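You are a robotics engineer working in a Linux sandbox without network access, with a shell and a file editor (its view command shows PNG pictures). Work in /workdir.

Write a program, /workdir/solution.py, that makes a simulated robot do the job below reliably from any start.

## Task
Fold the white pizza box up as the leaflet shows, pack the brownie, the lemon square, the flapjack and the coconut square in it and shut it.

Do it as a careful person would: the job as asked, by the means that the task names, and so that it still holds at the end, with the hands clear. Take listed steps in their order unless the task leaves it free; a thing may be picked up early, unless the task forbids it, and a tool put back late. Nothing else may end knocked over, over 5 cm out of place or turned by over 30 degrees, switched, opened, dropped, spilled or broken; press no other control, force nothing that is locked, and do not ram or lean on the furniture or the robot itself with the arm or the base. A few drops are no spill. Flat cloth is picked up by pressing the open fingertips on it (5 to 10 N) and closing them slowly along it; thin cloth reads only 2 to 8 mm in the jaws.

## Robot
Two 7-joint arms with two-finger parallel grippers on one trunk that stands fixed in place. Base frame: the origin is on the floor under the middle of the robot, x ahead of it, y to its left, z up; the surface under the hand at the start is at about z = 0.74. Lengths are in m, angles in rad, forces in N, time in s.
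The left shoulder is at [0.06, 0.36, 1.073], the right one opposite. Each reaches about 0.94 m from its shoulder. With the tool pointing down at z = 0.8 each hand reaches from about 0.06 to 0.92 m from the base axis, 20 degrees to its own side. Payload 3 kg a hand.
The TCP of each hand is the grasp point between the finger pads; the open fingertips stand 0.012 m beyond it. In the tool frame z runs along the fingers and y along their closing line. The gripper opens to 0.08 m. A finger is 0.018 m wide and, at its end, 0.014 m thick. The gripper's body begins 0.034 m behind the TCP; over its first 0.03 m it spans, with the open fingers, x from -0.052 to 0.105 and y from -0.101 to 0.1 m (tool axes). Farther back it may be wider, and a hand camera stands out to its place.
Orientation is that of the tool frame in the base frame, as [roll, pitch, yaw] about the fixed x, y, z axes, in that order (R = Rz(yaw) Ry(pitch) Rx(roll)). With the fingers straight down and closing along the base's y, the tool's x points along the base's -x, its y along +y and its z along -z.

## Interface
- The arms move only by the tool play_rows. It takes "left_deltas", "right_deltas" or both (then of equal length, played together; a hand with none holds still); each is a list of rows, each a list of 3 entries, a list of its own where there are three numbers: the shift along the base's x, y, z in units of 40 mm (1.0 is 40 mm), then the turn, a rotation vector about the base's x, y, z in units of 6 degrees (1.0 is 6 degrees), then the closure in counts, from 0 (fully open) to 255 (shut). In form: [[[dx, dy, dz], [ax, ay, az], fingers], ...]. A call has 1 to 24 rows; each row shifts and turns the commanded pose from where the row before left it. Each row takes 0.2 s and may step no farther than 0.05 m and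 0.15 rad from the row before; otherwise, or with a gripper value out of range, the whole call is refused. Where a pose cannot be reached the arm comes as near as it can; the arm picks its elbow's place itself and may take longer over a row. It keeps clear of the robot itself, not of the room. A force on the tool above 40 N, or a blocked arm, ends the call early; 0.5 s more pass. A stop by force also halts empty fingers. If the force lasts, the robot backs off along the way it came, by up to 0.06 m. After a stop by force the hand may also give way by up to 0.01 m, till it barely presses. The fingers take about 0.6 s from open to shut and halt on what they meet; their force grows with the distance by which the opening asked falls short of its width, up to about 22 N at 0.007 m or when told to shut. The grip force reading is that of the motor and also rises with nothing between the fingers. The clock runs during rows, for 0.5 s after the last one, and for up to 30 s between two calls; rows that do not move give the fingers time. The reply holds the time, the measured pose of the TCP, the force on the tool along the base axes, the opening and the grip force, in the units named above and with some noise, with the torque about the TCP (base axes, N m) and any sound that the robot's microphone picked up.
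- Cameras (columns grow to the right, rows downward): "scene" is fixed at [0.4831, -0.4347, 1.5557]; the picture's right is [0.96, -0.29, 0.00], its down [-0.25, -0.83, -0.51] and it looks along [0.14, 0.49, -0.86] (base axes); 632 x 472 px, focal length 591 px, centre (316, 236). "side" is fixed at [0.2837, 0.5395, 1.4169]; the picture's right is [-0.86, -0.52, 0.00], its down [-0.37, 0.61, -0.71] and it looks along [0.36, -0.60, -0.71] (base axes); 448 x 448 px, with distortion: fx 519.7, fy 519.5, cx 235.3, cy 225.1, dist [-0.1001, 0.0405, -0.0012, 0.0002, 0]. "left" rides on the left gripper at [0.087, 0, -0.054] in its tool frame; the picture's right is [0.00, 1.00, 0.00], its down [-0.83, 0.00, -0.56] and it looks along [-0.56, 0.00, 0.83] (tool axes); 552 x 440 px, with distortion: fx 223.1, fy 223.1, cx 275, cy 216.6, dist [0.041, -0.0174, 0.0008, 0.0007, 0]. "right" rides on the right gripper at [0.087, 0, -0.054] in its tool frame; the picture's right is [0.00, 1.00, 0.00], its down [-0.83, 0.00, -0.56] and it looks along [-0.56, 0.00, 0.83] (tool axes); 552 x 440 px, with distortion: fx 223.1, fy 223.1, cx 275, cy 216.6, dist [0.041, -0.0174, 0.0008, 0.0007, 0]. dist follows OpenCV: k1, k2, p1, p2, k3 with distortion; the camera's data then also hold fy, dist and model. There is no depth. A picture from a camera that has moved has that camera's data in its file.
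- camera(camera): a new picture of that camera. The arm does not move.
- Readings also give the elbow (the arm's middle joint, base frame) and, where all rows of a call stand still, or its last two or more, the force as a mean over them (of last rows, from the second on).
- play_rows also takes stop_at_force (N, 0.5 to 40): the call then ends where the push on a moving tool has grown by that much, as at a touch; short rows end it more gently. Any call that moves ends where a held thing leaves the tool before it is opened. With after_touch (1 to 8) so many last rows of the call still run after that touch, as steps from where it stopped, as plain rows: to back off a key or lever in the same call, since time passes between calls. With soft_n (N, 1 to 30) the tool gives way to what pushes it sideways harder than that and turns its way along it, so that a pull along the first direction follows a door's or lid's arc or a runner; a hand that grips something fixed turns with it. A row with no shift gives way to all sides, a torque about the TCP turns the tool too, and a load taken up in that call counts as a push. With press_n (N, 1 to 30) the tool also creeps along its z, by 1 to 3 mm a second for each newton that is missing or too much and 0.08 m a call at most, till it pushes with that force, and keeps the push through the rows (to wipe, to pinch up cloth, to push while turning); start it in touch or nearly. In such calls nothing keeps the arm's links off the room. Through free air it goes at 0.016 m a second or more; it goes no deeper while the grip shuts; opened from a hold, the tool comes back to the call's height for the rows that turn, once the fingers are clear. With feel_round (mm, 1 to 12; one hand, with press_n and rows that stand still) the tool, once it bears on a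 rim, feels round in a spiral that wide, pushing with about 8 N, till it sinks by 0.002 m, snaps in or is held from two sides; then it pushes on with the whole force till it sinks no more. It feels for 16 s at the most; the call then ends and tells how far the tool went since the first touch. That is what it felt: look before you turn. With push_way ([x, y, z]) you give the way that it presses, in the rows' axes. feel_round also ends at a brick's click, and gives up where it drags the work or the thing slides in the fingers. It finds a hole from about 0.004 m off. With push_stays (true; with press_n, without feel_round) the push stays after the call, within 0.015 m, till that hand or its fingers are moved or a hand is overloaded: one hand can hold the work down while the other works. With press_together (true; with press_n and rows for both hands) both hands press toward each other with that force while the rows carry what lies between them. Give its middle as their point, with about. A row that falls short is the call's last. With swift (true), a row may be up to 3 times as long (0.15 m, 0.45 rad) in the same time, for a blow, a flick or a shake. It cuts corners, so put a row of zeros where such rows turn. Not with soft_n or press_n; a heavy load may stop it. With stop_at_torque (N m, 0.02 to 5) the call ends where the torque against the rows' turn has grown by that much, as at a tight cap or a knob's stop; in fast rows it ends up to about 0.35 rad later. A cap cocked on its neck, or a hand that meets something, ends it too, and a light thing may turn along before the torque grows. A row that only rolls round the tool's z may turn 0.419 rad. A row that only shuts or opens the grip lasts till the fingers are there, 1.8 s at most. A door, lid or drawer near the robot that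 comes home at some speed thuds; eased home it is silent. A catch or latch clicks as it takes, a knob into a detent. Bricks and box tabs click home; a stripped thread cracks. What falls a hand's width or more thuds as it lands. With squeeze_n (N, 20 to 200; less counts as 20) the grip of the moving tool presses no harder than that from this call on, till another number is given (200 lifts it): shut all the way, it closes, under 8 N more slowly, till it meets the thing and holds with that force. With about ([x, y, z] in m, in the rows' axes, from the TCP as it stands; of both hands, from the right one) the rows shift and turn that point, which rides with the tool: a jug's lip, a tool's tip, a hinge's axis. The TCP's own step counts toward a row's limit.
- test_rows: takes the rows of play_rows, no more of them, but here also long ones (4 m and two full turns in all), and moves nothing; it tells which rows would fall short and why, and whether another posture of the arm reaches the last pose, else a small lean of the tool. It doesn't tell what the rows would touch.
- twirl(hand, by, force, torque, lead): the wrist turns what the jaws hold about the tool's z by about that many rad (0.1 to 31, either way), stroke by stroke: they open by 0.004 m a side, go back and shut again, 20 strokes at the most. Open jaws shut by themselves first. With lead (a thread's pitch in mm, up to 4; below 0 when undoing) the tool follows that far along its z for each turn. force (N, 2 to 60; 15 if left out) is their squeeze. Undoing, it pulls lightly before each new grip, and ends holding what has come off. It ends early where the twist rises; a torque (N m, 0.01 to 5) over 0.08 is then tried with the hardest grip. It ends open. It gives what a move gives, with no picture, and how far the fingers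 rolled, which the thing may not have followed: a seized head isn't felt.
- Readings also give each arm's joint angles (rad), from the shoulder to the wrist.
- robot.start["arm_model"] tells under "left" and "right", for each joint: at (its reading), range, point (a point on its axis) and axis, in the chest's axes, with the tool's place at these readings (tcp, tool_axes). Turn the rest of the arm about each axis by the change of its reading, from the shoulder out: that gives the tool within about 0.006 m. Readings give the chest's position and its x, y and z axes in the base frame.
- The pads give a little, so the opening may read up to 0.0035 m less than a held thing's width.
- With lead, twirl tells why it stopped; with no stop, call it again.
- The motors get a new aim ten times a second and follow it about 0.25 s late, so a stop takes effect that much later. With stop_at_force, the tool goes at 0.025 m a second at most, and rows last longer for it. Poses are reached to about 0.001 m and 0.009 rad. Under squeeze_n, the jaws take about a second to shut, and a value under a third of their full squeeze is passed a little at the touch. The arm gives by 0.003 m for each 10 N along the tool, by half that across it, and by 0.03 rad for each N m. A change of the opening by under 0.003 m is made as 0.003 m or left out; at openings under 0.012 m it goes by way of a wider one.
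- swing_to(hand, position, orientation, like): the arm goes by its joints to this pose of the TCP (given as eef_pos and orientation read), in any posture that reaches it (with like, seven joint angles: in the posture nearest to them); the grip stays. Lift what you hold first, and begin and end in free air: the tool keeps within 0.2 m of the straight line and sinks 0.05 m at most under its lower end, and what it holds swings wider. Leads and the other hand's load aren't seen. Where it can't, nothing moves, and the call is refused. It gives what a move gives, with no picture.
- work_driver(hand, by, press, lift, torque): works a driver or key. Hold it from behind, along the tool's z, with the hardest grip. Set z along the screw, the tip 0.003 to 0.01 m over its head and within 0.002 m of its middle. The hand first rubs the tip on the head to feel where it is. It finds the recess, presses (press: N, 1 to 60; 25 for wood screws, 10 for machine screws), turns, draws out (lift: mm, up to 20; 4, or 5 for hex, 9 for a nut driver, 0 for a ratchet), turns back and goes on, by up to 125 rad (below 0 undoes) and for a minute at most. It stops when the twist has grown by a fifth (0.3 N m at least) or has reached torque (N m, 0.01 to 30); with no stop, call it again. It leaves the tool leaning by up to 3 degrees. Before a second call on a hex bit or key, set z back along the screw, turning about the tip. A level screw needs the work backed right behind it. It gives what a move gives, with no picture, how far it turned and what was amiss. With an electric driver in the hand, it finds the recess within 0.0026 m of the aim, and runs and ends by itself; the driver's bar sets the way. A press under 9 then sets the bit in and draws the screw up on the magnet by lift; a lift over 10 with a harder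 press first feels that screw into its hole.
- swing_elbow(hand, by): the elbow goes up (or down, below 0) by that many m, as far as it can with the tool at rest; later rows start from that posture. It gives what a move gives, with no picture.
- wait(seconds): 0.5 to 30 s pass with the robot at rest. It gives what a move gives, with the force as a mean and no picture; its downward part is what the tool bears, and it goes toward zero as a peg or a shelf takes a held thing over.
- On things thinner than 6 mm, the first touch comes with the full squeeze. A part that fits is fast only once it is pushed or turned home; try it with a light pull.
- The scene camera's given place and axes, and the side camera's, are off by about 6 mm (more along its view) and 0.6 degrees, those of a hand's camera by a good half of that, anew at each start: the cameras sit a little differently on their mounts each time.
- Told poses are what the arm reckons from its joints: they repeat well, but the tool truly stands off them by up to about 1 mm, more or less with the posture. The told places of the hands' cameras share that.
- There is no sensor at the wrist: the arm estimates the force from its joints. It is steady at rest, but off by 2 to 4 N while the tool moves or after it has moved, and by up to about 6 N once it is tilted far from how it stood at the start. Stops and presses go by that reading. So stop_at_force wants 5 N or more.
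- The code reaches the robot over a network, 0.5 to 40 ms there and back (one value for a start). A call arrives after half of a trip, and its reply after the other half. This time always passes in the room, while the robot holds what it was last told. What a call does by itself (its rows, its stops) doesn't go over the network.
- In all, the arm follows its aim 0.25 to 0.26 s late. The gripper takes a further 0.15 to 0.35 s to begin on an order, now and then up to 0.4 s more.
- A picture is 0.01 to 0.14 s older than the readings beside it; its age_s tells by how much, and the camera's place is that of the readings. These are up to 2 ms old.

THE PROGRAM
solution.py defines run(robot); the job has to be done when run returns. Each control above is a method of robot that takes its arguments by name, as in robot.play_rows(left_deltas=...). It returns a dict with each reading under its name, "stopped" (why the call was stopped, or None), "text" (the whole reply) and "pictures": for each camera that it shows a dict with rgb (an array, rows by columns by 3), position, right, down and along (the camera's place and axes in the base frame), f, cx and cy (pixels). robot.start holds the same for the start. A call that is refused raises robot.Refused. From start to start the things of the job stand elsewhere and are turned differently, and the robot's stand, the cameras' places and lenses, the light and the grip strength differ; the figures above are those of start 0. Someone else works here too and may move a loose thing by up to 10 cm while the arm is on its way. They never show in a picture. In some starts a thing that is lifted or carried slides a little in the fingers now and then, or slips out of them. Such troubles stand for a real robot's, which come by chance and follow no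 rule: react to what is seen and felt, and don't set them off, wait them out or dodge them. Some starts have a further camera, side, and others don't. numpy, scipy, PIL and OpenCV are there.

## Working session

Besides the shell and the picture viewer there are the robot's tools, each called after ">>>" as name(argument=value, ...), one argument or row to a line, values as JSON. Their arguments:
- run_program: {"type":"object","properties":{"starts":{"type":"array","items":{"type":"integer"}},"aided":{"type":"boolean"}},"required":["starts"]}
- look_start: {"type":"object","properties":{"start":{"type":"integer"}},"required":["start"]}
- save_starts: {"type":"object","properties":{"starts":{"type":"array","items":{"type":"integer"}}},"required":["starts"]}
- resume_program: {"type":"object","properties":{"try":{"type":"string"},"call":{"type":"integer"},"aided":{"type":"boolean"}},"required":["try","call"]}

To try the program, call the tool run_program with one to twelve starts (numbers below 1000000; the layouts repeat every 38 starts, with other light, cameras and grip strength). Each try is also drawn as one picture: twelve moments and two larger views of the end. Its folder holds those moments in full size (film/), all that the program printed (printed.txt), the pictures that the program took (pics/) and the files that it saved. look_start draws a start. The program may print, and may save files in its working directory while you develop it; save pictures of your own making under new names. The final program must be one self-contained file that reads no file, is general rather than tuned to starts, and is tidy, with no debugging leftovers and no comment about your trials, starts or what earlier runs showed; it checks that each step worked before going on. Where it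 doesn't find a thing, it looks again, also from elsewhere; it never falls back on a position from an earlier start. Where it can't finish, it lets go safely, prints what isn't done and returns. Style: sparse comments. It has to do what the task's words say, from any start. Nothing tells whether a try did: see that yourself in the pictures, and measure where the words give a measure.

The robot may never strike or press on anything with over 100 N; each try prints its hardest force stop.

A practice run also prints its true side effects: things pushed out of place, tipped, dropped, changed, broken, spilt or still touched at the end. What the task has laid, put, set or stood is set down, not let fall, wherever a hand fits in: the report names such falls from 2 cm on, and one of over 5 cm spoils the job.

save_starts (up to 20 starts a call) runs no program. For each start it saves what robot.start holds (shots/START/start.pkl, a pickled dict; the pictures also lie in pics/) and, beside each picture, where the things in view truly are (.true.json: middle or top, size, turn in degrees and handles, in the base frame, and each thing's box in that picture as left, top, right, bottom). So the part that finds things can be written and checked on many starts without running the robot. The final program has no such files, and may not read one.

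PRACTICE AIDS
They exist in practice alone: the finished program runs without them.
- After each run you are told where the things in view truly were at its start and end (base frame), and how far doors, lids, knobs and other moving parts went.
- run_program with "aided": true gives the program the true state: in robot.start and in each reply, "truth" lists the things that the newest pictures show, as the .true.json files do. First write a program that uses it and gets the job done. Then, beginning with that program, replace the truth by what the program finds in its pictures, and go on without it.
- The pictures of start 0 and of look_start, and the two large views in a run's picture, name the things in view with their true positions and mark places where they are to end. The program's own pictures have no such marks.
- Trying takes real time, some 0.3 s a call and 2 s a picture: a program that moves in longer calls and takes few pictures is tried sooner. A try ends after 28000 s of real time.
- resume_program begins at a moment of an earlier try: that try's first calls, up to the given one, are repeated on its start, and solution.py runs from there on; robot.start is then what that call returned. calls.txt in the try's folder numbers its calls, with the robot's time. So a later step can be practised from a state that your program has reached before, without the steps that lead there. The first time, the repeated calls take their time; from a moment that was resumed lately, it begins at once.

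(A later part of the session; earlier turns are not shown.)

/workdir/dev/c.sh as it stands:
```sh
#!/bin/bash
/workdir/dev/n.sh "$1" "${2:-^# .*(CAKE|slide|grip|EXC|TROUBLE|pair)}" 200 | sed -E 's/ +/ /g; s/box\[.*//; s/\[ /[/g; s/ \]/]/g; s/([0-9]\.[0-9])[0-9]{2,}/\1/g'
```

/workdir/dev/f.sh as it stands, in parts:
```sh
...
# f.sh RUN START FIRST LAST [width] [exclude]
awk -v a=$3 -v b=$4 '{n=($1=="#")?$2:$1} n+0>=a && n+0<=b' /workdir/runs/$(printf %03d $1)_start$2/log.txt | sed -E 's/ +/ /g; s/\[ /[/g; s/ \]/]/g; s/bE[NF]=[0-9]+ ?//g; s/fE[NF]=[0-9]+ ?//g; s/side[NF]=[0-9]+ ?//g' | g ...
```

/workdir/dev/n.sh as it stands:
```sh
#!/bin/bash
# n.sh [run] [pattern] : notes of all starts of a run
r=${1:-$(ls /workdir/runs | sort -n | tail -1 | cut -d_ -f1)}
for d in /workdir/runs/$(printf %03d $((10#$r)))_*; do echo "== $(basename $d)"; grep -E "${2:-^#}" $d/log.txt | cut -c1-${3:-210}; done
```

```bash
cd /workdir; dev/c.sh 083 '^# .*(EXC|LOST|TROUBLE|blocked)' | cut -c1-170 | grep -B1 '^#' | grep -v '^--' | head -40; n=$(grep " sides" runs/083_start59/log.txt | head -1| awk '{print $2}'); awk -v a=$n '{n=($1=="#")?$2:$1} n+0>=a-1 && n+0<=a+26' runs/083_start59/log.txt | sed -E 's/ +/ /g; s/\[ /[/g; s/ \]/]/g; s/bE[NF]=[0-9]+ ?//g' | cut -c1-230
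```

```text
== 083_start59
# 99 blocked 
# 102 blocked 
# 210 TROUBLE make_tray the front hand finds nothing firm to press on 
# 215 LOST 0.1 
# 244 TROUBLE make_tray stopped in row 6 (left hand): the force on the tool passed its limit at 42 N (the readings are from after the stop); the commanded pose is now the
# 263 TROUBLE make_tray the front hand finds nothing firm to press on 
# 268 LOST 0.1 
# EXC [('1875', 'run'), ('1785', 'fold'), ('1606', 'make_tray'), ('1575', 'tries')] <run_path>.Trouble: the front wall does not stay rolled in
== 083_start64
# 301 TROUBLE stopped in row 12 (left hand): the held thing left the tool; the commanded pose is now the measured one 
# 315 TROUBLE the lemon square is not where it was 
# 329 TROUBLE the lemon square is not where it was 
# 342 TROUBLE the lemon square is not where it was 
# 355 TROUBLE the lemon square is not where it was 
# 369 TROUBLE the lemon square is not where it was 
# 382 TROUBLE the lemon square is not where it was 
# 396 TROUBLE the lemon square is not where it was 
# EXC [('1875', 'run'), ('1795', 'fold'), ('1750', 'pack'), ('1575', 'tries')] <run_path>.Trouble: the lemon square is not in the box
== 083_start65
# 99 blocked 
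# 102 blocked 
88 163s push_side/raise_sides B[2.8 -83.1 46.1] e[3.1 -0.1 4.3] F[6.9 -0. 9.3] o79.0 (f z46.4 F[-4 3 17]) box[-1 -2 1] 179 t0 fEN=91 sideN=92 fEF=88 sideF=92 
89 164s press/push_side B[2.5 -83.1 45.7] e[5.7 0.8 3.9] F[11. -0.8 26.2] o79.0 (f z46.4 F[-4 3 17]) box[-1 -2 1] 179 t0 fEN=91 sideN=92 fEF=88 sideF=92 
# 89 sides box[-1 -2 1] 179 t0 fEN=91 sideN=92 fEF=88 sideF=92 
90 167s roll_front/make_tray F[0.2 165.1 11.9] e[0. 0. -0.] F[2.3 0.8 -0.2] o50.3 (b z45.7 F[5 -2 29]) box[-2 -2 1] 179 t0 fEN=91 fEF=88 sideF=92 sideN=92 
91 168s roll_front/make_tray F[-0.2 167.3 8.6] e[-0.1 0.3 -0.3] F[2.3 -0.3 1.4] o50.3 (b z45.7 F[6 -2 28]) box[-2 -2 1] 179 t0 fEN=91 fEF=88 sideF=92 sideN=92 
92 170s lift_edge/roll_front F[1. 160.3 2.6] e[1. 2.7 1.6] F[0.1 7.7 8.2] o51.1 (b z45.7 F[6 -2 28]) box[-2 -2 1] 179 t0 fEF=88 fEN=91 sideF=92 sideN=92 
93 172s lift_edge/roll_front F[0.6 132.4 49.4] e[0.6 1.9 0.7] F[2.8 6.5 1.1] o50.9 (b z45.7 F[4 -3 29]) box[-3 -2 1] 179 t0 inner=21 top=30 front=10 fEF=88 fEN=91 sideF=92 sideN=92 
94 174s roll_front/make_tray F[0.5 170.2 63.6] e[0.5 -0.3 -0.1] F[0.4 2. 0.4] o50.3 (b z45.6 F[4 0 28]) box[-3 -2 1] 179 t0 inner=6 top=10 sideF=92 fEF=88 fEN=91 sideN=92 
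# 94 inner lifted box[-3 -2 1] 179 t0 inner=6 top=10 sideF=92 fEF=88 fEN=91 sideN=92 
95 176s roll_front/make_tray F[0.6 205.1 6.4] e[0.3 0.2 0.2] F[1.8 1.2 0.4] o0.0 (b z45.6 F[4 0 28]) box[-3 -2 1] 179 t0 inner=6 top=10 sideF=92 sideN=92 fEF=88 fEN=91 
96 178s roll_front/make_tray F[0.4 164.2 54.6] e[0.4 0.2 0.1] F[1. 2.9 0.6] o34.2 (b z45.6 F[4 -1 28]) box[-3 -2 1] 179 t0 inner=18 top=49 front=21 fEN=91 fEF=88 sideF=92 sideN=92 
# 96 half rolled box[-3 -2 1] 179 t0 inner=18 top=49 front=21 fEN=91 fEF=88 sideF=92 sideN=92 
97 180s roll_front/make_tray F[0.3 85.1 50.9] e[0.3 -0.9 1.1] F[0.1 1.6 4.5] o50.3 (b z45.6 F[4 0 28]) box[-3 -2 1] 179 t0 top=68 inner=19 front=80 fEF=89 fEN=91 sideF=92 sideN=92 
98 182s roll_front/make_tray F[0.6 72.8 43.5] e[0.6 3.8 0.5] F[-1.8 12.4 4.9] o37.0 (b z45.7 F[4 -1 28]) box[-3 -2 1] 179 t0 top=87 inner=15 front=82 fEF=89 fEN=89 sideF=92 sideN=92 
99 183s roll_front/make_tray F[1.4 69.8 34.2] e[1.4 -0.1 0.] F[1.8 5.1 1.1] o35.5 (b z45.8 F[3 -1 28]) TOUCH box[-3 -3 1] 179 t0 top=89 inner=31 front=85 fEF=90 fEN=90 sideF=92 sideN=92 
# 99 blocked box[-3 -3 1] 179 t0 top=89 inner=31 front=85 fEF=90 fEN=90 sideF=92 sideN=92 
100 185s roll_front/make_tray F[-0.3 84.5 50.7] e[-0.3 -1.5 0.8] F[0.6 0.2 -0.4] o49.6 (b z45.7 F[3 -1 28]) box[-3 -3 1] 179 t0 top=87 inner=22 front=85 fEF=90 fEN=90 back=1 sideF=92 sideN=92 
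101 186s roll_front/make_tray F[0.9 68.4 43.5] e[0.9 2.4 0.5] F[3.4 12.4 0.7] o37.2 (b z45.6 F[3 -1 27]) box[-3 -3 1] 179 t0 top=74 inner=22 front=89 fEF=90 fEN=90 sideF=92 sideN=92 
102 188s roll_front/make_tray F[2. 67.1 36.7] e[2. -0.2 0.1] F[2. 6.2 1.2] o36.5 (b z45.8 F[2 -2 28]) TOUCH box[-3 -3 1] 179 t0 top=83 inner=28 front=90 fEF=91 fEN=91 sideF=92 sideN=92 
# 102 blocked box[-3 -3 1] 179 t0 top=83 inner=28 front=90 fEF=91 fEN=91 sideF=92 sideN=92 
103 190s roll_front/make_tray F[0.4 84.4 49.4] e[0.4 -1.6 -0.4] F[1.6 0.5 -0.4] o49.6 (b z45.9 F[2 -2 28]) box[-3 -3 1] 179 t0 top=82 front=90 inner=16 fEF=90 fEN=90 sideF=92 sideN=92 
104 192s roll_front/make_tray F[0.1 67.5 42.7] e[0.1 3.5 -0.3] F[-1.4 14.1 1.2] o37.2 (b z45.9 F[3 -2 27]) box[-3 -3 1] 179 t0 top=80 inner=14 front=90 fEF=90 fEN=90 sideF=92 sideN=92 
105 193s roll_front/make_tray F[2. 66.2 31.2] e[2. 2.2 4.2] F[2.6 9.5 12.8] o36.9 (b z45.9 F[3 -3 27]) box[-3 -3 1] 179 t0 top=87 inner=32 front=91 fEF=92 fEN=92 sideF=92 sideN=92 
106 195s roll_front/make_tray F[0.2 71.1 12.7] e[0. 0. 0.] F[3.2 -1.8 -1.] o28.1 (b z45.9 F[2 -2 28]) stopped in row 5 (left hand): the held thing left the tool; the commanded pose is now the measured one box[-3 -3 1] 179 t0 inner
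# 106 rolled box[-3 -3 1] 179 t0 inner=54 front=90 top=98 fEF=91 fEN=91 sideF=92 sideN=92 
107 196s make_tray/attempt B[0.6 -83.6 62.9] e[0. -0. 0.] F[-0.9 0.2 -1.2] o79.6 (f z12.9 F[1 1 0]) box[-3 -2 1] 179 t0 inner=54 front=90 top=98 fEF=90 fEN=90 sideF=91 sideN=91 
108 198s move/latch F[1. 77.2 12.3] e[1. -1. 3.3] F[-1.3 0. 9.6] o23.2 (b z62.9 F[0 -1 -1]) box[-2 1 1] 179 t0 inner=62 front=89 top=96 fEF=90 fEN=90 sideF=90 sideN=90 
109 200s move/latch F[1.6 82.5 12.9] e[1.6 0.3 3.9] F[-0.9 2.6 7.5] o20.3 (b z62.9 F[0 0 -1]) box[-1 5 1] 180 t0 inner=74 front=89 top=88 fEF=90 fEN=90 sideF=89 sideN=89 
110 201s move/latch F[1.7 82.4 13.] e[1.7 -0.8 4.5] F[3.1 -1.4 9.6] o20.1 (b z62.9 F[0 0 -1]) box[-1 5 1] 180 t0 inner=79 front=90 top=84 fEF=91 fEN=91 sideF=89 sideN=89 
111 202s move/latch F[1.7 82.5 13.] e[1.7 -0.7 4.5] F[3. -1.2 9.7] o19.9 (b z62.9 F[0 0 -1]) box[-1 5 1] 180 t0 inner=81 front=90 top=83 fEF=91 fEN=91 sideF=89 sideN=89 
112 204s move/latch F[1.7 82.6 13.] e[1.7 -0.6 4.5] F[2.9 -1. 9.7] o19.6 (b z62.9 F[0 0 -1]) box[-1 5 1] 180 t0 inner=82 front=90 top=82 fEF=91 fEN=91 sideF=89 sideN=89 
113 205s move/latch F[1.7 82.7 13.] e[1.7 -0.5 4.5] F[2.8 -0.8 9.7] o19.4 (b z62.9 F[0 0 -1]) box[-1 5 1] 180 t0 inner=83 front=90 top=81 fEF=92 fEN=92 sideF=89 sideN=89 
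114 206s move/latch F[1.7 82.8 13.] e[1.7 -0.4 4.5] F[2.8 -0.4 10.1] o19.2 (b z62.9 F[0 0 -1]) box[-1 5 1] 180 t0 inner=84 front=90 top=80 fEF=92 fEN=92 sideF=88 sideN=88 
115 207s move/latch F[1.7 82.8 13.] e[1.7 -0.4 7.] F[-1.1 3.4 15.4] o19.0 (b z63.0 F[0 0 -1]) box[-1 5 1] 180 t0 inner=86 front=91 top=79 fEF=92 fEN=92 sideF=88 sideN=88 
```

```bash
cd /workdir; ls; wc -l src/*.py; cat dev/mk.sh; cat dev/f.sh; cat dev/c.sh
```

```text
dev
pics
runs
shots
solution.py
src
src_ctx5
start0
   74 src/aid.py
  299 src/core.py
   60 src/debug.py
  207 src/fold.py
  321 src/job.py
   63 src/lid.py
  191 src/pack.py
  108 src/plan.py
  140 src/room.py
  318 src/see.py
   89 src/shut.py
 1870 total
#!/bin/bash
# usage: mk.sh [RUN START CALL] < run body      (STATE is the job's state at that call)
cd /workdir; cat src/core.py src/debug.py src/see.py src/room.py src/fold.py src/lid.py src/shut.py src/pack.py src/plan.py src/job.py src/aid.py > solution.py
if [ -n "$1" ]; then python3 - "$@" >> solution.py <<'PY'
import sys,pickle,base64,zlib
f=open('/workdir/runs/%03d_start%s/shots.pkl'%(int(sys.argv[1]),sys.argv[2]),'rb'); best=None
try:
    while 1:
        d=pickle.load(f)
        if d['kind']=='state' and d['n']<=int(sys.argv[3]): best=d
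except EOFError: pass
print('\nSTATE = %r'%base64.b64encode(zlib.compress(pickle.dumps(best))))
PY
fi
printf '\n\n' >> solution.py; cat >> solution.py; python3 -c "import ast;ast.parse(open('solution.py').read())"
#!/bin/bash
# f.sh RUN START FIRST LAST [width] [exclude]
awk -v a=$3 -v b=$4 '{n=($1=="#")?$2:$1} n+0>=a && n+0<=b' /workdir/runs/$(printf %03d $1)_start$2/log.txt | sed -E 's/ +/ /g; s/\[ /[/g; s/ \]/]/g; s/bE[NF]=[0-9]+ ?//g; s/fE[NF]=[0-9]+ ?//g; s/side[NF]=[0-9]+ ?//g' | grep -vE "${6:-pair|views_from|turns_at}" | cut -c1-${5:-200}
#!/bin/bash
/workdir/dev/n.sh "$1" "${2:-^# .*(CAKE|slide|grip|EXC|TROUBLE|pair)}" 200 | sed -E 's/ +/ /g; s/box\[.*//; s/\[ /[/g; s/ \]/]/g; s/([0-9]\.[0-9])[0-9]{2,}/\1/g'
```

```bash
cd /workdir; cat src/fold.py
```

```text
class Panel:
    """A panel by a point of its crease, its direction when flat and its length."""

    def __init__(self, x, y, out, length):
        self.crease, self.out, self.length = vec(x, y, CARD / 2), out, length

    def way(self, angle):
        return cos(angle) * self.out + sin(angle) * EZ

    def point(self, angle, radius, off=0.0):
        """The point at `radius` from the crease and `off` outside the panel's middle plane."""
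        return self.crease + radius * self.way(angle) + off * self.way(angle - 90)

    def pad_at(self, corner, lean, aside=0.0):
        """The pose that has the end of the outer finger's pad at `corner`."""
        tilt = turn(-EY, aside)
        return corner - LIFT_OPENING / 2 * tilt @ self.way(-lean), tilt @ posture(-EX, self.out, lean), counts(LIFT_OPENING)


def above_card(hand, x, y):
    return vec(x, y, CARD + 0.008), posture(outer_side(hand)), OPEN


def hold_down(hands, hand, force=20):
    hands.shift(hand, -0.008 * EZ, step=0.002)
    hands.press(hand, force)


def take_card(hands, poses):
    hands.play({hand: [(tip, axes, SHUT)] for hand, (tip, axes, *_) in poses.items()})
    if not all(0.0012 < hands.read(hand, 'opening') < 0.008 for hand in poses):
        raise Trouble('the jaws did not get the card')


LIFT_OPENING, LIFT_LEAN = 0.05, 4.0


def edge_pose(panel, angle, push, sink, aside=0.0):
    """The pose that has the pad's end `push` within the free edge of a panel at `angle`, and `sink` under it."""
    corner = panel.point(angle, panel.length - push, np.interp(angle, [60, 150], [0, 0.0015])) - sink * EZ
    return panel.pad_at(corner, np.interp(angle, [15, 60, 120], [LIFT_LEAN, 15, 22]), np.interp(angle, [30, 90], [0, aside]))


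def before_edge(panel, first=0):
    return edge_pose(panel, first, -0.005, -0.006)


def lift_edge(hands, hand, panel, first, top, aside=0.0):
    """Folds a panel from the angle `first` to `top` with a finger pad pressed on its free edge."""
    push, sink = 0.004, 0.0022
    hands.follow(hand, [edge_pose(panel, first, *offsets) for offsets in
                        ((-0.005, -0.002), (-0.005, sink), (-0.005, sink), (-0.001, sink), (push, sink))])
    # The finger's give tells how hard its pad bears on the edge.
    push += np.clip(2.2 * (0.002 - hands.read(hand, 'opening') + LIFT_OPENING), -0.002, 0.004)
    path = [edge_pose(panel, first, push, sink)] * 2
    for angle in (4, 9, *np.linspace(15, top, max(int(top / 9), 2))):
        if angle > first:
            overlap = np.interp(angle - first / 2, [30, 80, 110, 150 - first / 4], [push, 0.003, 0.003, 0])
            path.append(edge_pose(panel, angle, overlap, np.interp(angle, [40, 80], [sink, 0]), aside))
    hands.follow(hand, path)


def ear_panel(side, end):
    return Panel(side * (0.104 if end > 0 else 0.114), end * 0.083, end * EY, 0.0595 if end > 0 else 0.055)


def ear_poses(side, end, compact=False, first=0):
    """Where the hand that lifts an ear and the one that holds the blank begin."""
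    hand, holder = (FRONT, BACK) if end > 0 else (BACK, FRONT)
    spot = (-side * 0.05, 0.06) if compact else (side * 0.045, -0.205 if end > 0 else 0.128)
    return {hand: before_edge(ear_panel(side, end), first), holder: above_card(holder, *spot)}


def fold_ear(hands, side, end, compact, rest):
    """Folds an ear, which rests at the angle `rest`, so far over that it stays upright."""
    first = np.clip(rest - 14, 0, 45)
    hand, holder = poses = ear_poses(side, end, compact, first)
    hands.travel(poses)
    hold_down(hands, holder, 28 if compact else 22)
    lift_edge(hands, hand, ear_panel(side, end), first, 160 if end > 0 else 163, 12 if side < 0 else 0)
    hands.wait(1.5)
    note(hands, 'pressed')
    hands.shift(hand, -0.07 * hands.aim(hand)[1][:, 2], step=0.02)


def side_pose(hand, side, angle, gap=0.0):
    """The pose that has a fingertip on the cut-off corner of an ear whose side stands at `angle`."""
    wall = Panel(side * 0.0817, 0.083 * outer_side(hand)[1], side * EX, 0.0463)
    shoulder, reach, grip, ahead = (0.040, -FINGER, SHUT, 0.006) if hand == FRONT else (0.035, 0.04, OPEN, 0.001)
    corner = wall.point(angle, wall.length - 0.003, -shoulder - 0.006) + gap * wall.way(angle + 27)
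    if angle > 63:
        corner[2] = wall.point(angle, wall.length, -shoulder)[2]
    if not gap:
        corner -= np.interp(angle, [0, 40, 63, 90], [0.001, 0.003, 0.005, 0.006]) * EZ
        corner -= np.interp(angle, [50, 90], [0, ahead]) * wall.out
    return corner - reach * wall.out, posture(outer_side(hand)), grip


def push_side(hands, hand, side, force, first=0):
    """Stands a side up, and keeps pressing on its ear."""
    hands.travel({hand: side_pose(hand, side, first, 0.007)}, height=0.09)
    hands.follow(hand, [side_pose(hand, side, angle) for angle in (*range(first, 72, 8), 72, 77, 81, 85, 88, 90)])
    if hands.force(hand)[2] < 3:
        raise Trouble('a side did not come up')
    hands.press(hand, force)


def raise_sides(hands):
    hands.travel({BACK: above_card(BACK, 0.0, -0.15), FRONT: (vec(0.14, 0.083, 0.09), posture(EY), SHUT)})
    hold_down(hands, BACK, 28)
    push_side(hands, FRONT, 1, 14)
    hands.wait(1.5)
    push_side(hands, FRONT, -1, 16)
    push_side(hands, BACK, 1, 28, 40)
    note(hands, 'sides')


def roll_pose(wall, fold, lean, opening, gap=0.0):
    """The pose that has the back of the inner finger on the outside of the inner wall."""
    front = Panel(0.0, 0.0867, EY, 0.048)
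    hinge = front.point(wall, 0.048) + 0.0066 * front.way(wall + fold / 2)
    slope = wall + fold
    edge = hinge + 0.0452 * front.way(slope) + CARD / 2 * front.way(slope - 90)
    corner = edge - 0.011 * front.way(max(slope, 90 - lean)) + gap * EY
    return corner + (FINGER + opening / 2) * front.way(-lean), posture(-EX, EY, lean), counts(opening)


INNER_WALL = Panel(0.0, 0.1395, EY, 0.047)
ROLL_START = roll_pose(0, 22, 5, 0, 0.008)


def roll_front(hands, started):
    """Raises the front wall and rolls the inner wall over the ears, while the back hand holds the sides up."""
    if not started:
        hands.travel({FRONT: before_edge(INNER_WALL)}, height=0.09)
        lift_edge(hands, FRONT, INNER_WALL, 0, 70)
        hands.shift(FRONT, 0.04 * EY + 0.015 * EZ)
        note(hands, 'inner lifted')
    hands.travel({FRONT: ROLL_START}, height=0.1 if started else 0.06)
    hands.follow(FRONT, [roll_pose(*step, 0) for step in ((0, 24, 5), (3, 32, 8), (10, 42, 12), (20, 52, 16), (30, 58, 20))]
                 + [roll_pose(30, 58, 20, opening) for opening in (0.012, 0.012, 0.024, 0.024, 0.035, 0.035)])
    note(hands, 'half rolled')
    hands.follow(FRONT, [roll_pose(wall, fold, 22, 0.05)
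                         for wall, fold in ((40, 62), (50, 65), (60, 68), (70, 70), (80, 73), (90, 76))])
    for inward in (0.0, 0.003, 0.005):
        # The inner wall only clears the ears once the outer finger has the front wall upright.
        hands.follow(FRONT, [(vec(0, y - inward, z), posture(-EX, EY, 22), counts(opening)) for y, z, opening in
                             ((0.086, 0.046, 0.05), (0.086, 0.042, 0.05), (0.083, 0.042, 0.035), (0.079, 0.042, 0.035),
                              (0.074, 0.043, 0.035), (0.069, 0.043, 0.035))])
        if not hands.follow(FRONT, [(vec(0, 0.069 - inward, z), posture(-EX, EY, lean)) for z, lean in
                                    ((0.039, 18), (0.033, 14), (0.027, 12))], stop_at_force=20):
            break
        note(hands, 'blocked')
        hands.follow(FRONT, [roll_pose(90, 76, 22, 0.05)] * 3)
    else:
        raise Trouble('the inner wall does not go down')
    hands.follow(FRONT, [(vec(0, 0.071 - inward / 2, 0.019),)] + [on_wall(0.019, 10, 0.028)] * 2 + [on_wall(0.011, 8, 0.028)] * 2)
    note(hands, 'rolled')


def on_wall(height, lean, width, grip=None):
    """The pose that has the fingers astride the rolled wall, where that is `width` thick."""
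    return vec(0, 0.0882 - width / 2, height), posture(-EX, EY, lean), counts(width) if grip is None else grip


def latch(hands):
    """Pinches the inner wall upright and pushes it down with the palm, till both tabs have clicked into their slots."""
    def move(*path):
        if hands.clicks < 2:
            hands.follow(FRONT, path)

    def bear_down():
        for _ in range(4):
            missing = 34 - hands.force(FRONT)[2]
            if missing > 3:
                move(*[(hands.aim(FRONT)[0] + missing * (hands.drift(FRONT) - 0.00042 * EZ),)] * 3)

    loose = counts(0.0122)
    move(*[on_wall(0.009, 5, 0.020)] * 2)
    move(*[on_wall(0.009, 2, 0.012, SHUT)] * 2)
    for opening in (0.0091, 0.0088, 0.0094, 0.0084) * 3:
        with contextlib.suppress(Trouble):
            for _ in range(5):
                if hands.read(FRONT, 'opening') > 0.011:
                    move(*[on_wall(0.0085, 0, 0.010, SHUT)] * 4)
            move(*[on_wall(0.006, 0, 0.010, loose)] * 3)
            bear_down()
            move(*[on_wall(0.003, 0, 0.010, loose)] * 2, *[on_wall(0.003, 0, 0.010, counts(opening))] * 4)
            bear_down()
    hands.follow(FRONT, [on_wall(0.009, 0, 0.010, counts(0.06))] * 4, free=True)
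    hands.shift(FRONT, 0.07 * EZ, free=True)
    note(hands, 'clicks', hands.clicks)


def make_tray(hands, started):
    hands.clicks = 0
    raise_sides(hands)
    roll_front(hands, started)
    hands.follow(BACK, [(vec(*hands.at(BACK)[0][:2], 0.06),)], step=0.01, free=True)
    latch(hands)


def latch_again(hands):
    hands.travel({FRONT: on_wall(0.019, 0, 0.010, counts(0.045))})
    latch(hands)
```

```bash
cd /workdir; cat src/job.py
```

```text
TRIES = 4
EARS = {'near back ear': (-1, -1), 'far back ear': (1, -1), 'near front ear': (-1, 1), 'far front ear': (1, 1)}
LATCHED = {'near side': 88.7, 'far side': 88.7, 'front': 89.5, 'top': 79.5, 'inner': 99.5, 'near front ear': 89.7, 'far front ear': 89.7}
ROLLS = [{'front': front, 'top': 0.45 * fold, 'inner': 0.55 * fold} for front in range(0, 100, 10) for fold in range(0, 190, 15)]
LIDS = [{'back': back, 'lid': lid} for back in range(4, 90, 6) for lid in range(1, 95, 6) if back >= lid - 6]
LOOKOUTS = {FRONT: (vec(-0.02, 0.09, 0.17), posture(-EX), OPEN), BACK: (vec(-0.02, -0.19, 0.17), posture(-EX), OPEN)}
OVERLOOKS = {FRONT: (vec(-0.06, 0.11, 0.27), posture(-EX), OPEN), BACK: (vec(-0.06, -0.17, 0.27), posture(-EX), OPEN)}
ENDWAYS = {FRONT: (vec(0, 0.10, 0.17), posture(EY), OPEN), BACK: (vec(0, -0.21, 0.17), posture(-EY), OPEN)}


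def any_angle(name, top=130):
    return [{name: angle} for angle in range(0, top, 3)]


class Job:
    def __init__(self, robot):
        self.robot, self.hands, self.box, self.room = robot, Hands(robot), Box(), Room()
        self.unpacked = list(CAKE_COLOURS)

    def view(self, hand):
        arm = self.hands.arm[hand]
        view = View(self.robot.camera(camera=arm)['pictures'][arm], arm, self.box.mounts[arm], self.hands.read(hand, 'opening'))
        if arm in self.box.whites:
            view.set_white(self.box.whites[arm])
        return view

    def views_from(self, poses, elbows=None):
        with contextlib.suppress(Trouble):
            self.hands.travel(poses, height=min(0.27, *(pose[0][2] for pose in poses.values())))
            for hand in poses if elbows else ():
                self.hands.spread_elbow(hand, elbows)
        return [self.view(hand) for hand in poses]

    def aloft(self, hand):
        """A pose high over the table and out of the other hand's way."""
        tcp = SHOULDERS[self.hands.arm[hand]] * vec(0, 0.8, 0) + vec(0.60, 0, TABLE + 0.41)
        return (*self.hands.to_work(tcp, posture(-EX, EX, 4)), OPEN)

    def survey(self):
        return self.views_from({hand: self.aloft(hand) for hand in (FRONT, BACK)}, 14)

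    def adopt(self):
        self.hands.set_frame(self.box.to_base(np.zeros(3)), self.box.place[2], self.box.mirrored)

    def find_blank(self):
        """Finds the flat box, and with it the cameras' true places on the hands."""
        for _ in range(TRIES):
            self.adopt()
            views = self.survey()
            self.box.search(views, range(-90, 90, 3), (False, True))
            self.box.learn_white(views)
            self.box.refine(views, 8)
            self.adopt()
            views += self.views_from(ENDWAYS) + self.views_from(LOOKOUTS, 22)
            self.box.learn_white(views)
            share = [self.box.refine(views, reach, True) for reach in (14, 6, 3)][-1]
            self.adopt()
            if share > 0.75:
                return share
            self.box = Box()
        raise Trouble('the flat box was not found')

    def look(self, *choices, poses=LOOKOUTS):
        """Measures where the box lies; each of `choices` lists the ways in which some of its panels may stand."""
        for _ in range(TRIES):
            views = self.views_from(poses, 22)
            self.box.refine(views, 12)
            for options in choices:
                self.box.scan(views, options)
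            share = [self.box.refine(views, reach) for reach in (6, 3)][-1]
            if share > 0.6:
                self.adopt()
                return share
            note(self.hands, 'LOST', share)
            views = self.survey()
            self.box.search(views, self.hands.yaw + np.arange(-45, 46, 3), [self.box.mirrored])
            self.box.refine(views, 8)
            self.adopt()
        raise Trouble('the box is out of sight')

    def attempt(self, action, *arguments):
        """Does a step; if it goes wrong, the hands let go and the pictures have to tell what came of it."""
        try:
            action(self.hands, *arguments)
        except Trouble as trouble:
            note(self.hands, 'TROUBLE', action.__name__, trouble)
            self.hands.withdraw()
            return False
        return True

    def tries(self, what, done, count=TRIES):
        """Counts the tries at a step till it is done."""
        for number in range(count):
            if done():
                return
            yield number
        if not done():
            raise Trouble(what)

    def make_room(self, stage, following, handle):
        """Slides the box to where the stage can be done, unless it lies there."""
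        box, room = self.box, self.room
        for ample, askew in ((0.012, 5), (0.005, 10), (0.002, 10), (0, 10)):
            views = self.survey()
            room.find_cakes(views, self.unpacked)
            room.chart(views, box)
            goal, best = best_place(room, box, stage, following)
            margin = stage.margins(room, box, box.place[None, :2], box.place[2])[0]
            note(self.hands, 'room', box.place * vec(1e3, 1e3, 1), goal * vec(1e3, 1e3, 1), vec(margin, best) * 1000, len(room.cakes))
            if margin > min(best - 0.005, ample) and abs(box.place[2] - goal[2]) < askew:
                return
            self.attempt(slide, box, way_to(room, box, goal, handle), handle)
            self.adopt()
            self.look()

    def fold_ear(self, name, compact=False):
        angles = self.box.angles
        for _ in self.tries(f'the {name} does not stay up', lambda: angles[name] > 78):
            self.attempt(fold_ear, *EARS[name], compact, angles[name])
            angles[name] = 92
            self.look(any_angle(name))

    def make_tray(self):
        angles = self.box.angles

        def rolled():
            return min(angles['near side'], angles['far side'], angles['front']) > 78 and angles['top'] + angles['inner'] > 150

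        for number in self.tries('the front wall does not stay rolled in', lambda: rolled() and self.hands.clicks >= 2):
            if rolled():
                self.attempt(latch_again)
            else:
                self.attempt(make_tray, angles['front'] + angles['top'] + angles['inner'] > 14)
            angles.update(LATCHED)
            if self.hands.clicks >= 2:
                self.box.fixed = set(LATCHED)
                self.look()
            else:
                self.look(any_angle('near side'), any_angle('far side'), ROLLS, any_angle('near side'), any_angle('far side'))

    def bend_rim(self, name):
        angles = self.box.angles
        for _ in self.tries(f'the {name} does not bend', lambda: angles[name] > 10):
            self.attempt(bend_rim, name)
            angles[name] = 17
            self.look(any_angle(name, SWING))

    def fold_rim(self, name):
        angles, (top, least) = self.box.angles, (108, 50) if name == 'flap' else (165, 84)
        for _ in self.tries(f'the {name} does not stay up', lambda: angles[name] > least):
            self.attempt(fold_rim, name, top)
            angles[name] = least + 9
            self.look(any_angle(name))

    def cake(self, name):
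        """A cake's foot and yaw in the work frame."""
        foot, yaw = self.room.cakes[name]
        way = self.hands.axes.T @ turn(EZ, yaw) @ EX
        return self.box.to_work(foot), np.degrees(np.arctan2(way[1], way[0]))

    def find_cake(self, name):
        """Looks for a cake from high up, then from lower down over one spot after another."""
        spots = [(0.66, 0.12), (0.66, -0.12), (0.5, 0.12), (0.5, -0.12), (0.64, 0.3), (0.64, -0.3)]
        self.room.find_cakes(self.survey(), [name])
        for x, y in spots:
            if name in self.room.cakes:
                return
            hand = next(self.turns_at(vec(x, y, TABLE)))
            self.room.find_cakes(self.views_from({hand: (*self.hands.to_work(vec(x, y, TABLE + 0.2), posture(-EX)), OPEN)}), [name])
        if name not in self.room.cakes:
            raise Trouble(f'the {name} was not found')

    def turns_at(self, point):
        """Each hand in turn, the nearer to a point first, once the other one is out of its way."""
        order = sorted((FRONT, BACK), key=lambda hand: np.linalg.norm(point - SHOULDERS[self.hands.arm[hand]]))
        for hand, other in (order, order[::-1]):
            if np.linalg.norm(self.hands.at(other)[0] - parked(self.hands, other)[0]) > 0.01:
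                self.hands.travel({other: parked(self.hands, other)}, height=0.17)
            yield hand

    def choose_grip(self, name, others, place):
        for hand in self.turns_at(self.room.cakes[name][0]):
            with contextlib.suppress(Trouble):
                return plan_grip(self.hands, hand, *self.cake(name), others, place)
        raise Trouble(f'the {name} is out of reach')

    def sight(self, hand, name, earlier=None):
        """Measures a cake anew, with an earlier outline of it if that agrees; returns its outline."""
        foot, _ = self.room.cakes.pop(name)
        found = sightings(self.view(hand), name, CARD if in_box(self.box.to_work(foot)) else foot[2] - TABLE)
        if not found:
            raise Trouble(f'the {name} is not where it was')
        misfit, *self.room.cakes[name], outline = found[0]
        if earlier:
            both, foot, yaw = fit_cake([outline, earlier], 0.006)
            if both < misfit + 0.0008:
                self.room.cakes[name] = vec(*foot[:2], np.clip(foot[2] - 0.001, TABLE, TABLE + 0.010)), yaw
            note(self.hands, 'pair', both * 1000, (foot[2] - TABLE) * 1000)
        self.check_cake(name, misfit)
        return outline

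    def check_cake(self, name, misfit):
        pass

    def hover(self, name, place):
        """Brings a hand over a cake, and follows the cake till it is seen to lie right under the fingers."""
        hands, others = self.hands, [self.cake(other) for other in self.room.cakes if other != name]
        for _ in range(TRIES):
            first = self.choose_grip(name, others, place)
            hand = first.hand
            hands.follow(hand, [(*pose, counts(first.opening)) for pose in first.approach()], free=True)
            outline = self.sight(hand, name)
            grip = second = plan_grip(hands, hand, *self.cake(name), others)
            if second.near(first, 0.03):
                hands.follow(hand, [(*second.pose(0.07), counts(second.opening)), second.pose(0.03)], free=True)
                if not in_box(second.foot):
                    self.sight(hand, name, outline)
                    grip = plan_grip(hands, hand, *self.cake(name), others)
                if grip.near(second, 0.012):
                    hands.follow(hand, [(*grip.pose(0.03), counts(grip.opening))], free=True)
                    return grip
                hands.follow(hand, [second.pose(0.11)])
        raise Trouble(f'the {name} does not keep still')

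    def slide_of(self, grip, name, view):
        """How far the cake has slid in the fingers; None if it isn't seen between them."""
        tip, axes = self.hands.at(grip.hand)
        slide = slide_in_hand(view, name, self.box.to_base(grip.cake(tip, axes)), self.hands.axes @ axes)
        note(self.hands, 'slide', None if slide is None else slide * 1000)
        self.check_cake(name, None)
        return slide

    def packed_cakes(self, but=None):
        return [self.cake(name) for name in self.room.cakes if name != but and in_box(self.cake(name)[0])]

    def move_cake(self, name):
        hands, place = self.hands, free_place(name, self.packed_cakes(name))
        if not place:
            raise Trouble(f'no room is left for the {name}')
        grip = self.hover(name, place)
        note(hands, 'grip', name, grip.hand, round(grip.yaw), grip.lean, np.array(place) * 1000)
        del self.room.cakes[name]
        try:
            take_cake(hands, grip)
            slide = self.slide_of(grip, name, self.view(grip.hand))
            if slide is None or abs(slide[0]) > 0.007 or slide[1] > 0.0045:
                raise Trouble(f'the {name} is not firmly in the hand')
            carry_cake(hands, grip, place)
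            view = self.view(grip.hand)
            slide = self.slide_of(grip, name, view)
            if slide is not None:
                grip.allow_for(slide)
            if not self.box.still_there(view):
                put_cake_back(hands, grip, place)
                raise Trouble('the box has been moved')
            set_cake_down(hands, grip, place)
        finally:
            let_cake_go(hands, grip.hand)
        foot = vec(*place[:2], CARD)
        self.room.cakes[name] = self.box.to_base(foot), 0.0
        with contextlib.suppress(Trouble):
            hands.follow(grip.hand, [overhead(foot, setting(grip, place, 0)[1])], free=True)
        self.sight(grip.hand, name)

    def pack(self, name):
        later = [other for other in self.unpacked if other != name]

        def packed():
            if name not in self.room.cakes:
                self.find_cake(name)
            return stowed(*self.cake(name)) and leave_room(later, self.packed_cakes())

        for _ in self.tries(f'the {name} is not in the box', packed, 2 * TRIES):
            try:
                self.move_cake(name)
            except Trouble as trouble:
                note(self.hands, 'TROUBLE', trouble)
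                self.room.cakes.pop(name, None)
                self.hands.withdraw()
                self.look()
        self.unpacked.remove(name)

    def shut(self):
        angles, level = self.box.angles, False

        def lid():
            return angles['back'] + angles['lid']

        self.look()
        for _ in self.tries('the lid does not stay raised', lambda: lid() > 30):
            self.attempt(raise_lid)
            angles.update(back=40, lid=1)
            self.look(LIDS, any_angle('flap'), poses=OVERLOOKS)
        for _ in self.tries('the lid does not stay shut', lambda: level and lid() > 172, TRIES + 1):
            if lid() > 150:
                level = self.attempt(pat_lid)
            else:
                self.attempt(shut_lid)
                angles.update(back=88, lid=91)
            self.look(LIDS, any_angle('flap'), poses=OVERLOOKS)

    def fold(self):
        self.find_blank()
        self.fold_ear('near back ear', True)
        self.make_room(TRAY, NEAR_RIM, EAR_HANDLE)
        for name in EARS:
            self.fold_ear(name)
        self.make_tray()
        self.make_room(NEAR_RIM, FAR_RIM, WALL_HANDLE)
        self.bend_rim('near wing')
        self.bend_rim('flap')
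        self.make_room(FAR_RIM, PACKING, WALL_HANDLE)
        self.bend_rim('far wing')
        for name in ('flap', 'near wing', 'far wing'):
            self.fold_rim(name)
        self.make_room(PACKING, None, WALL_HANDLE)
        for name in PLACES:
            self.pack(name)
        self.shut()
```

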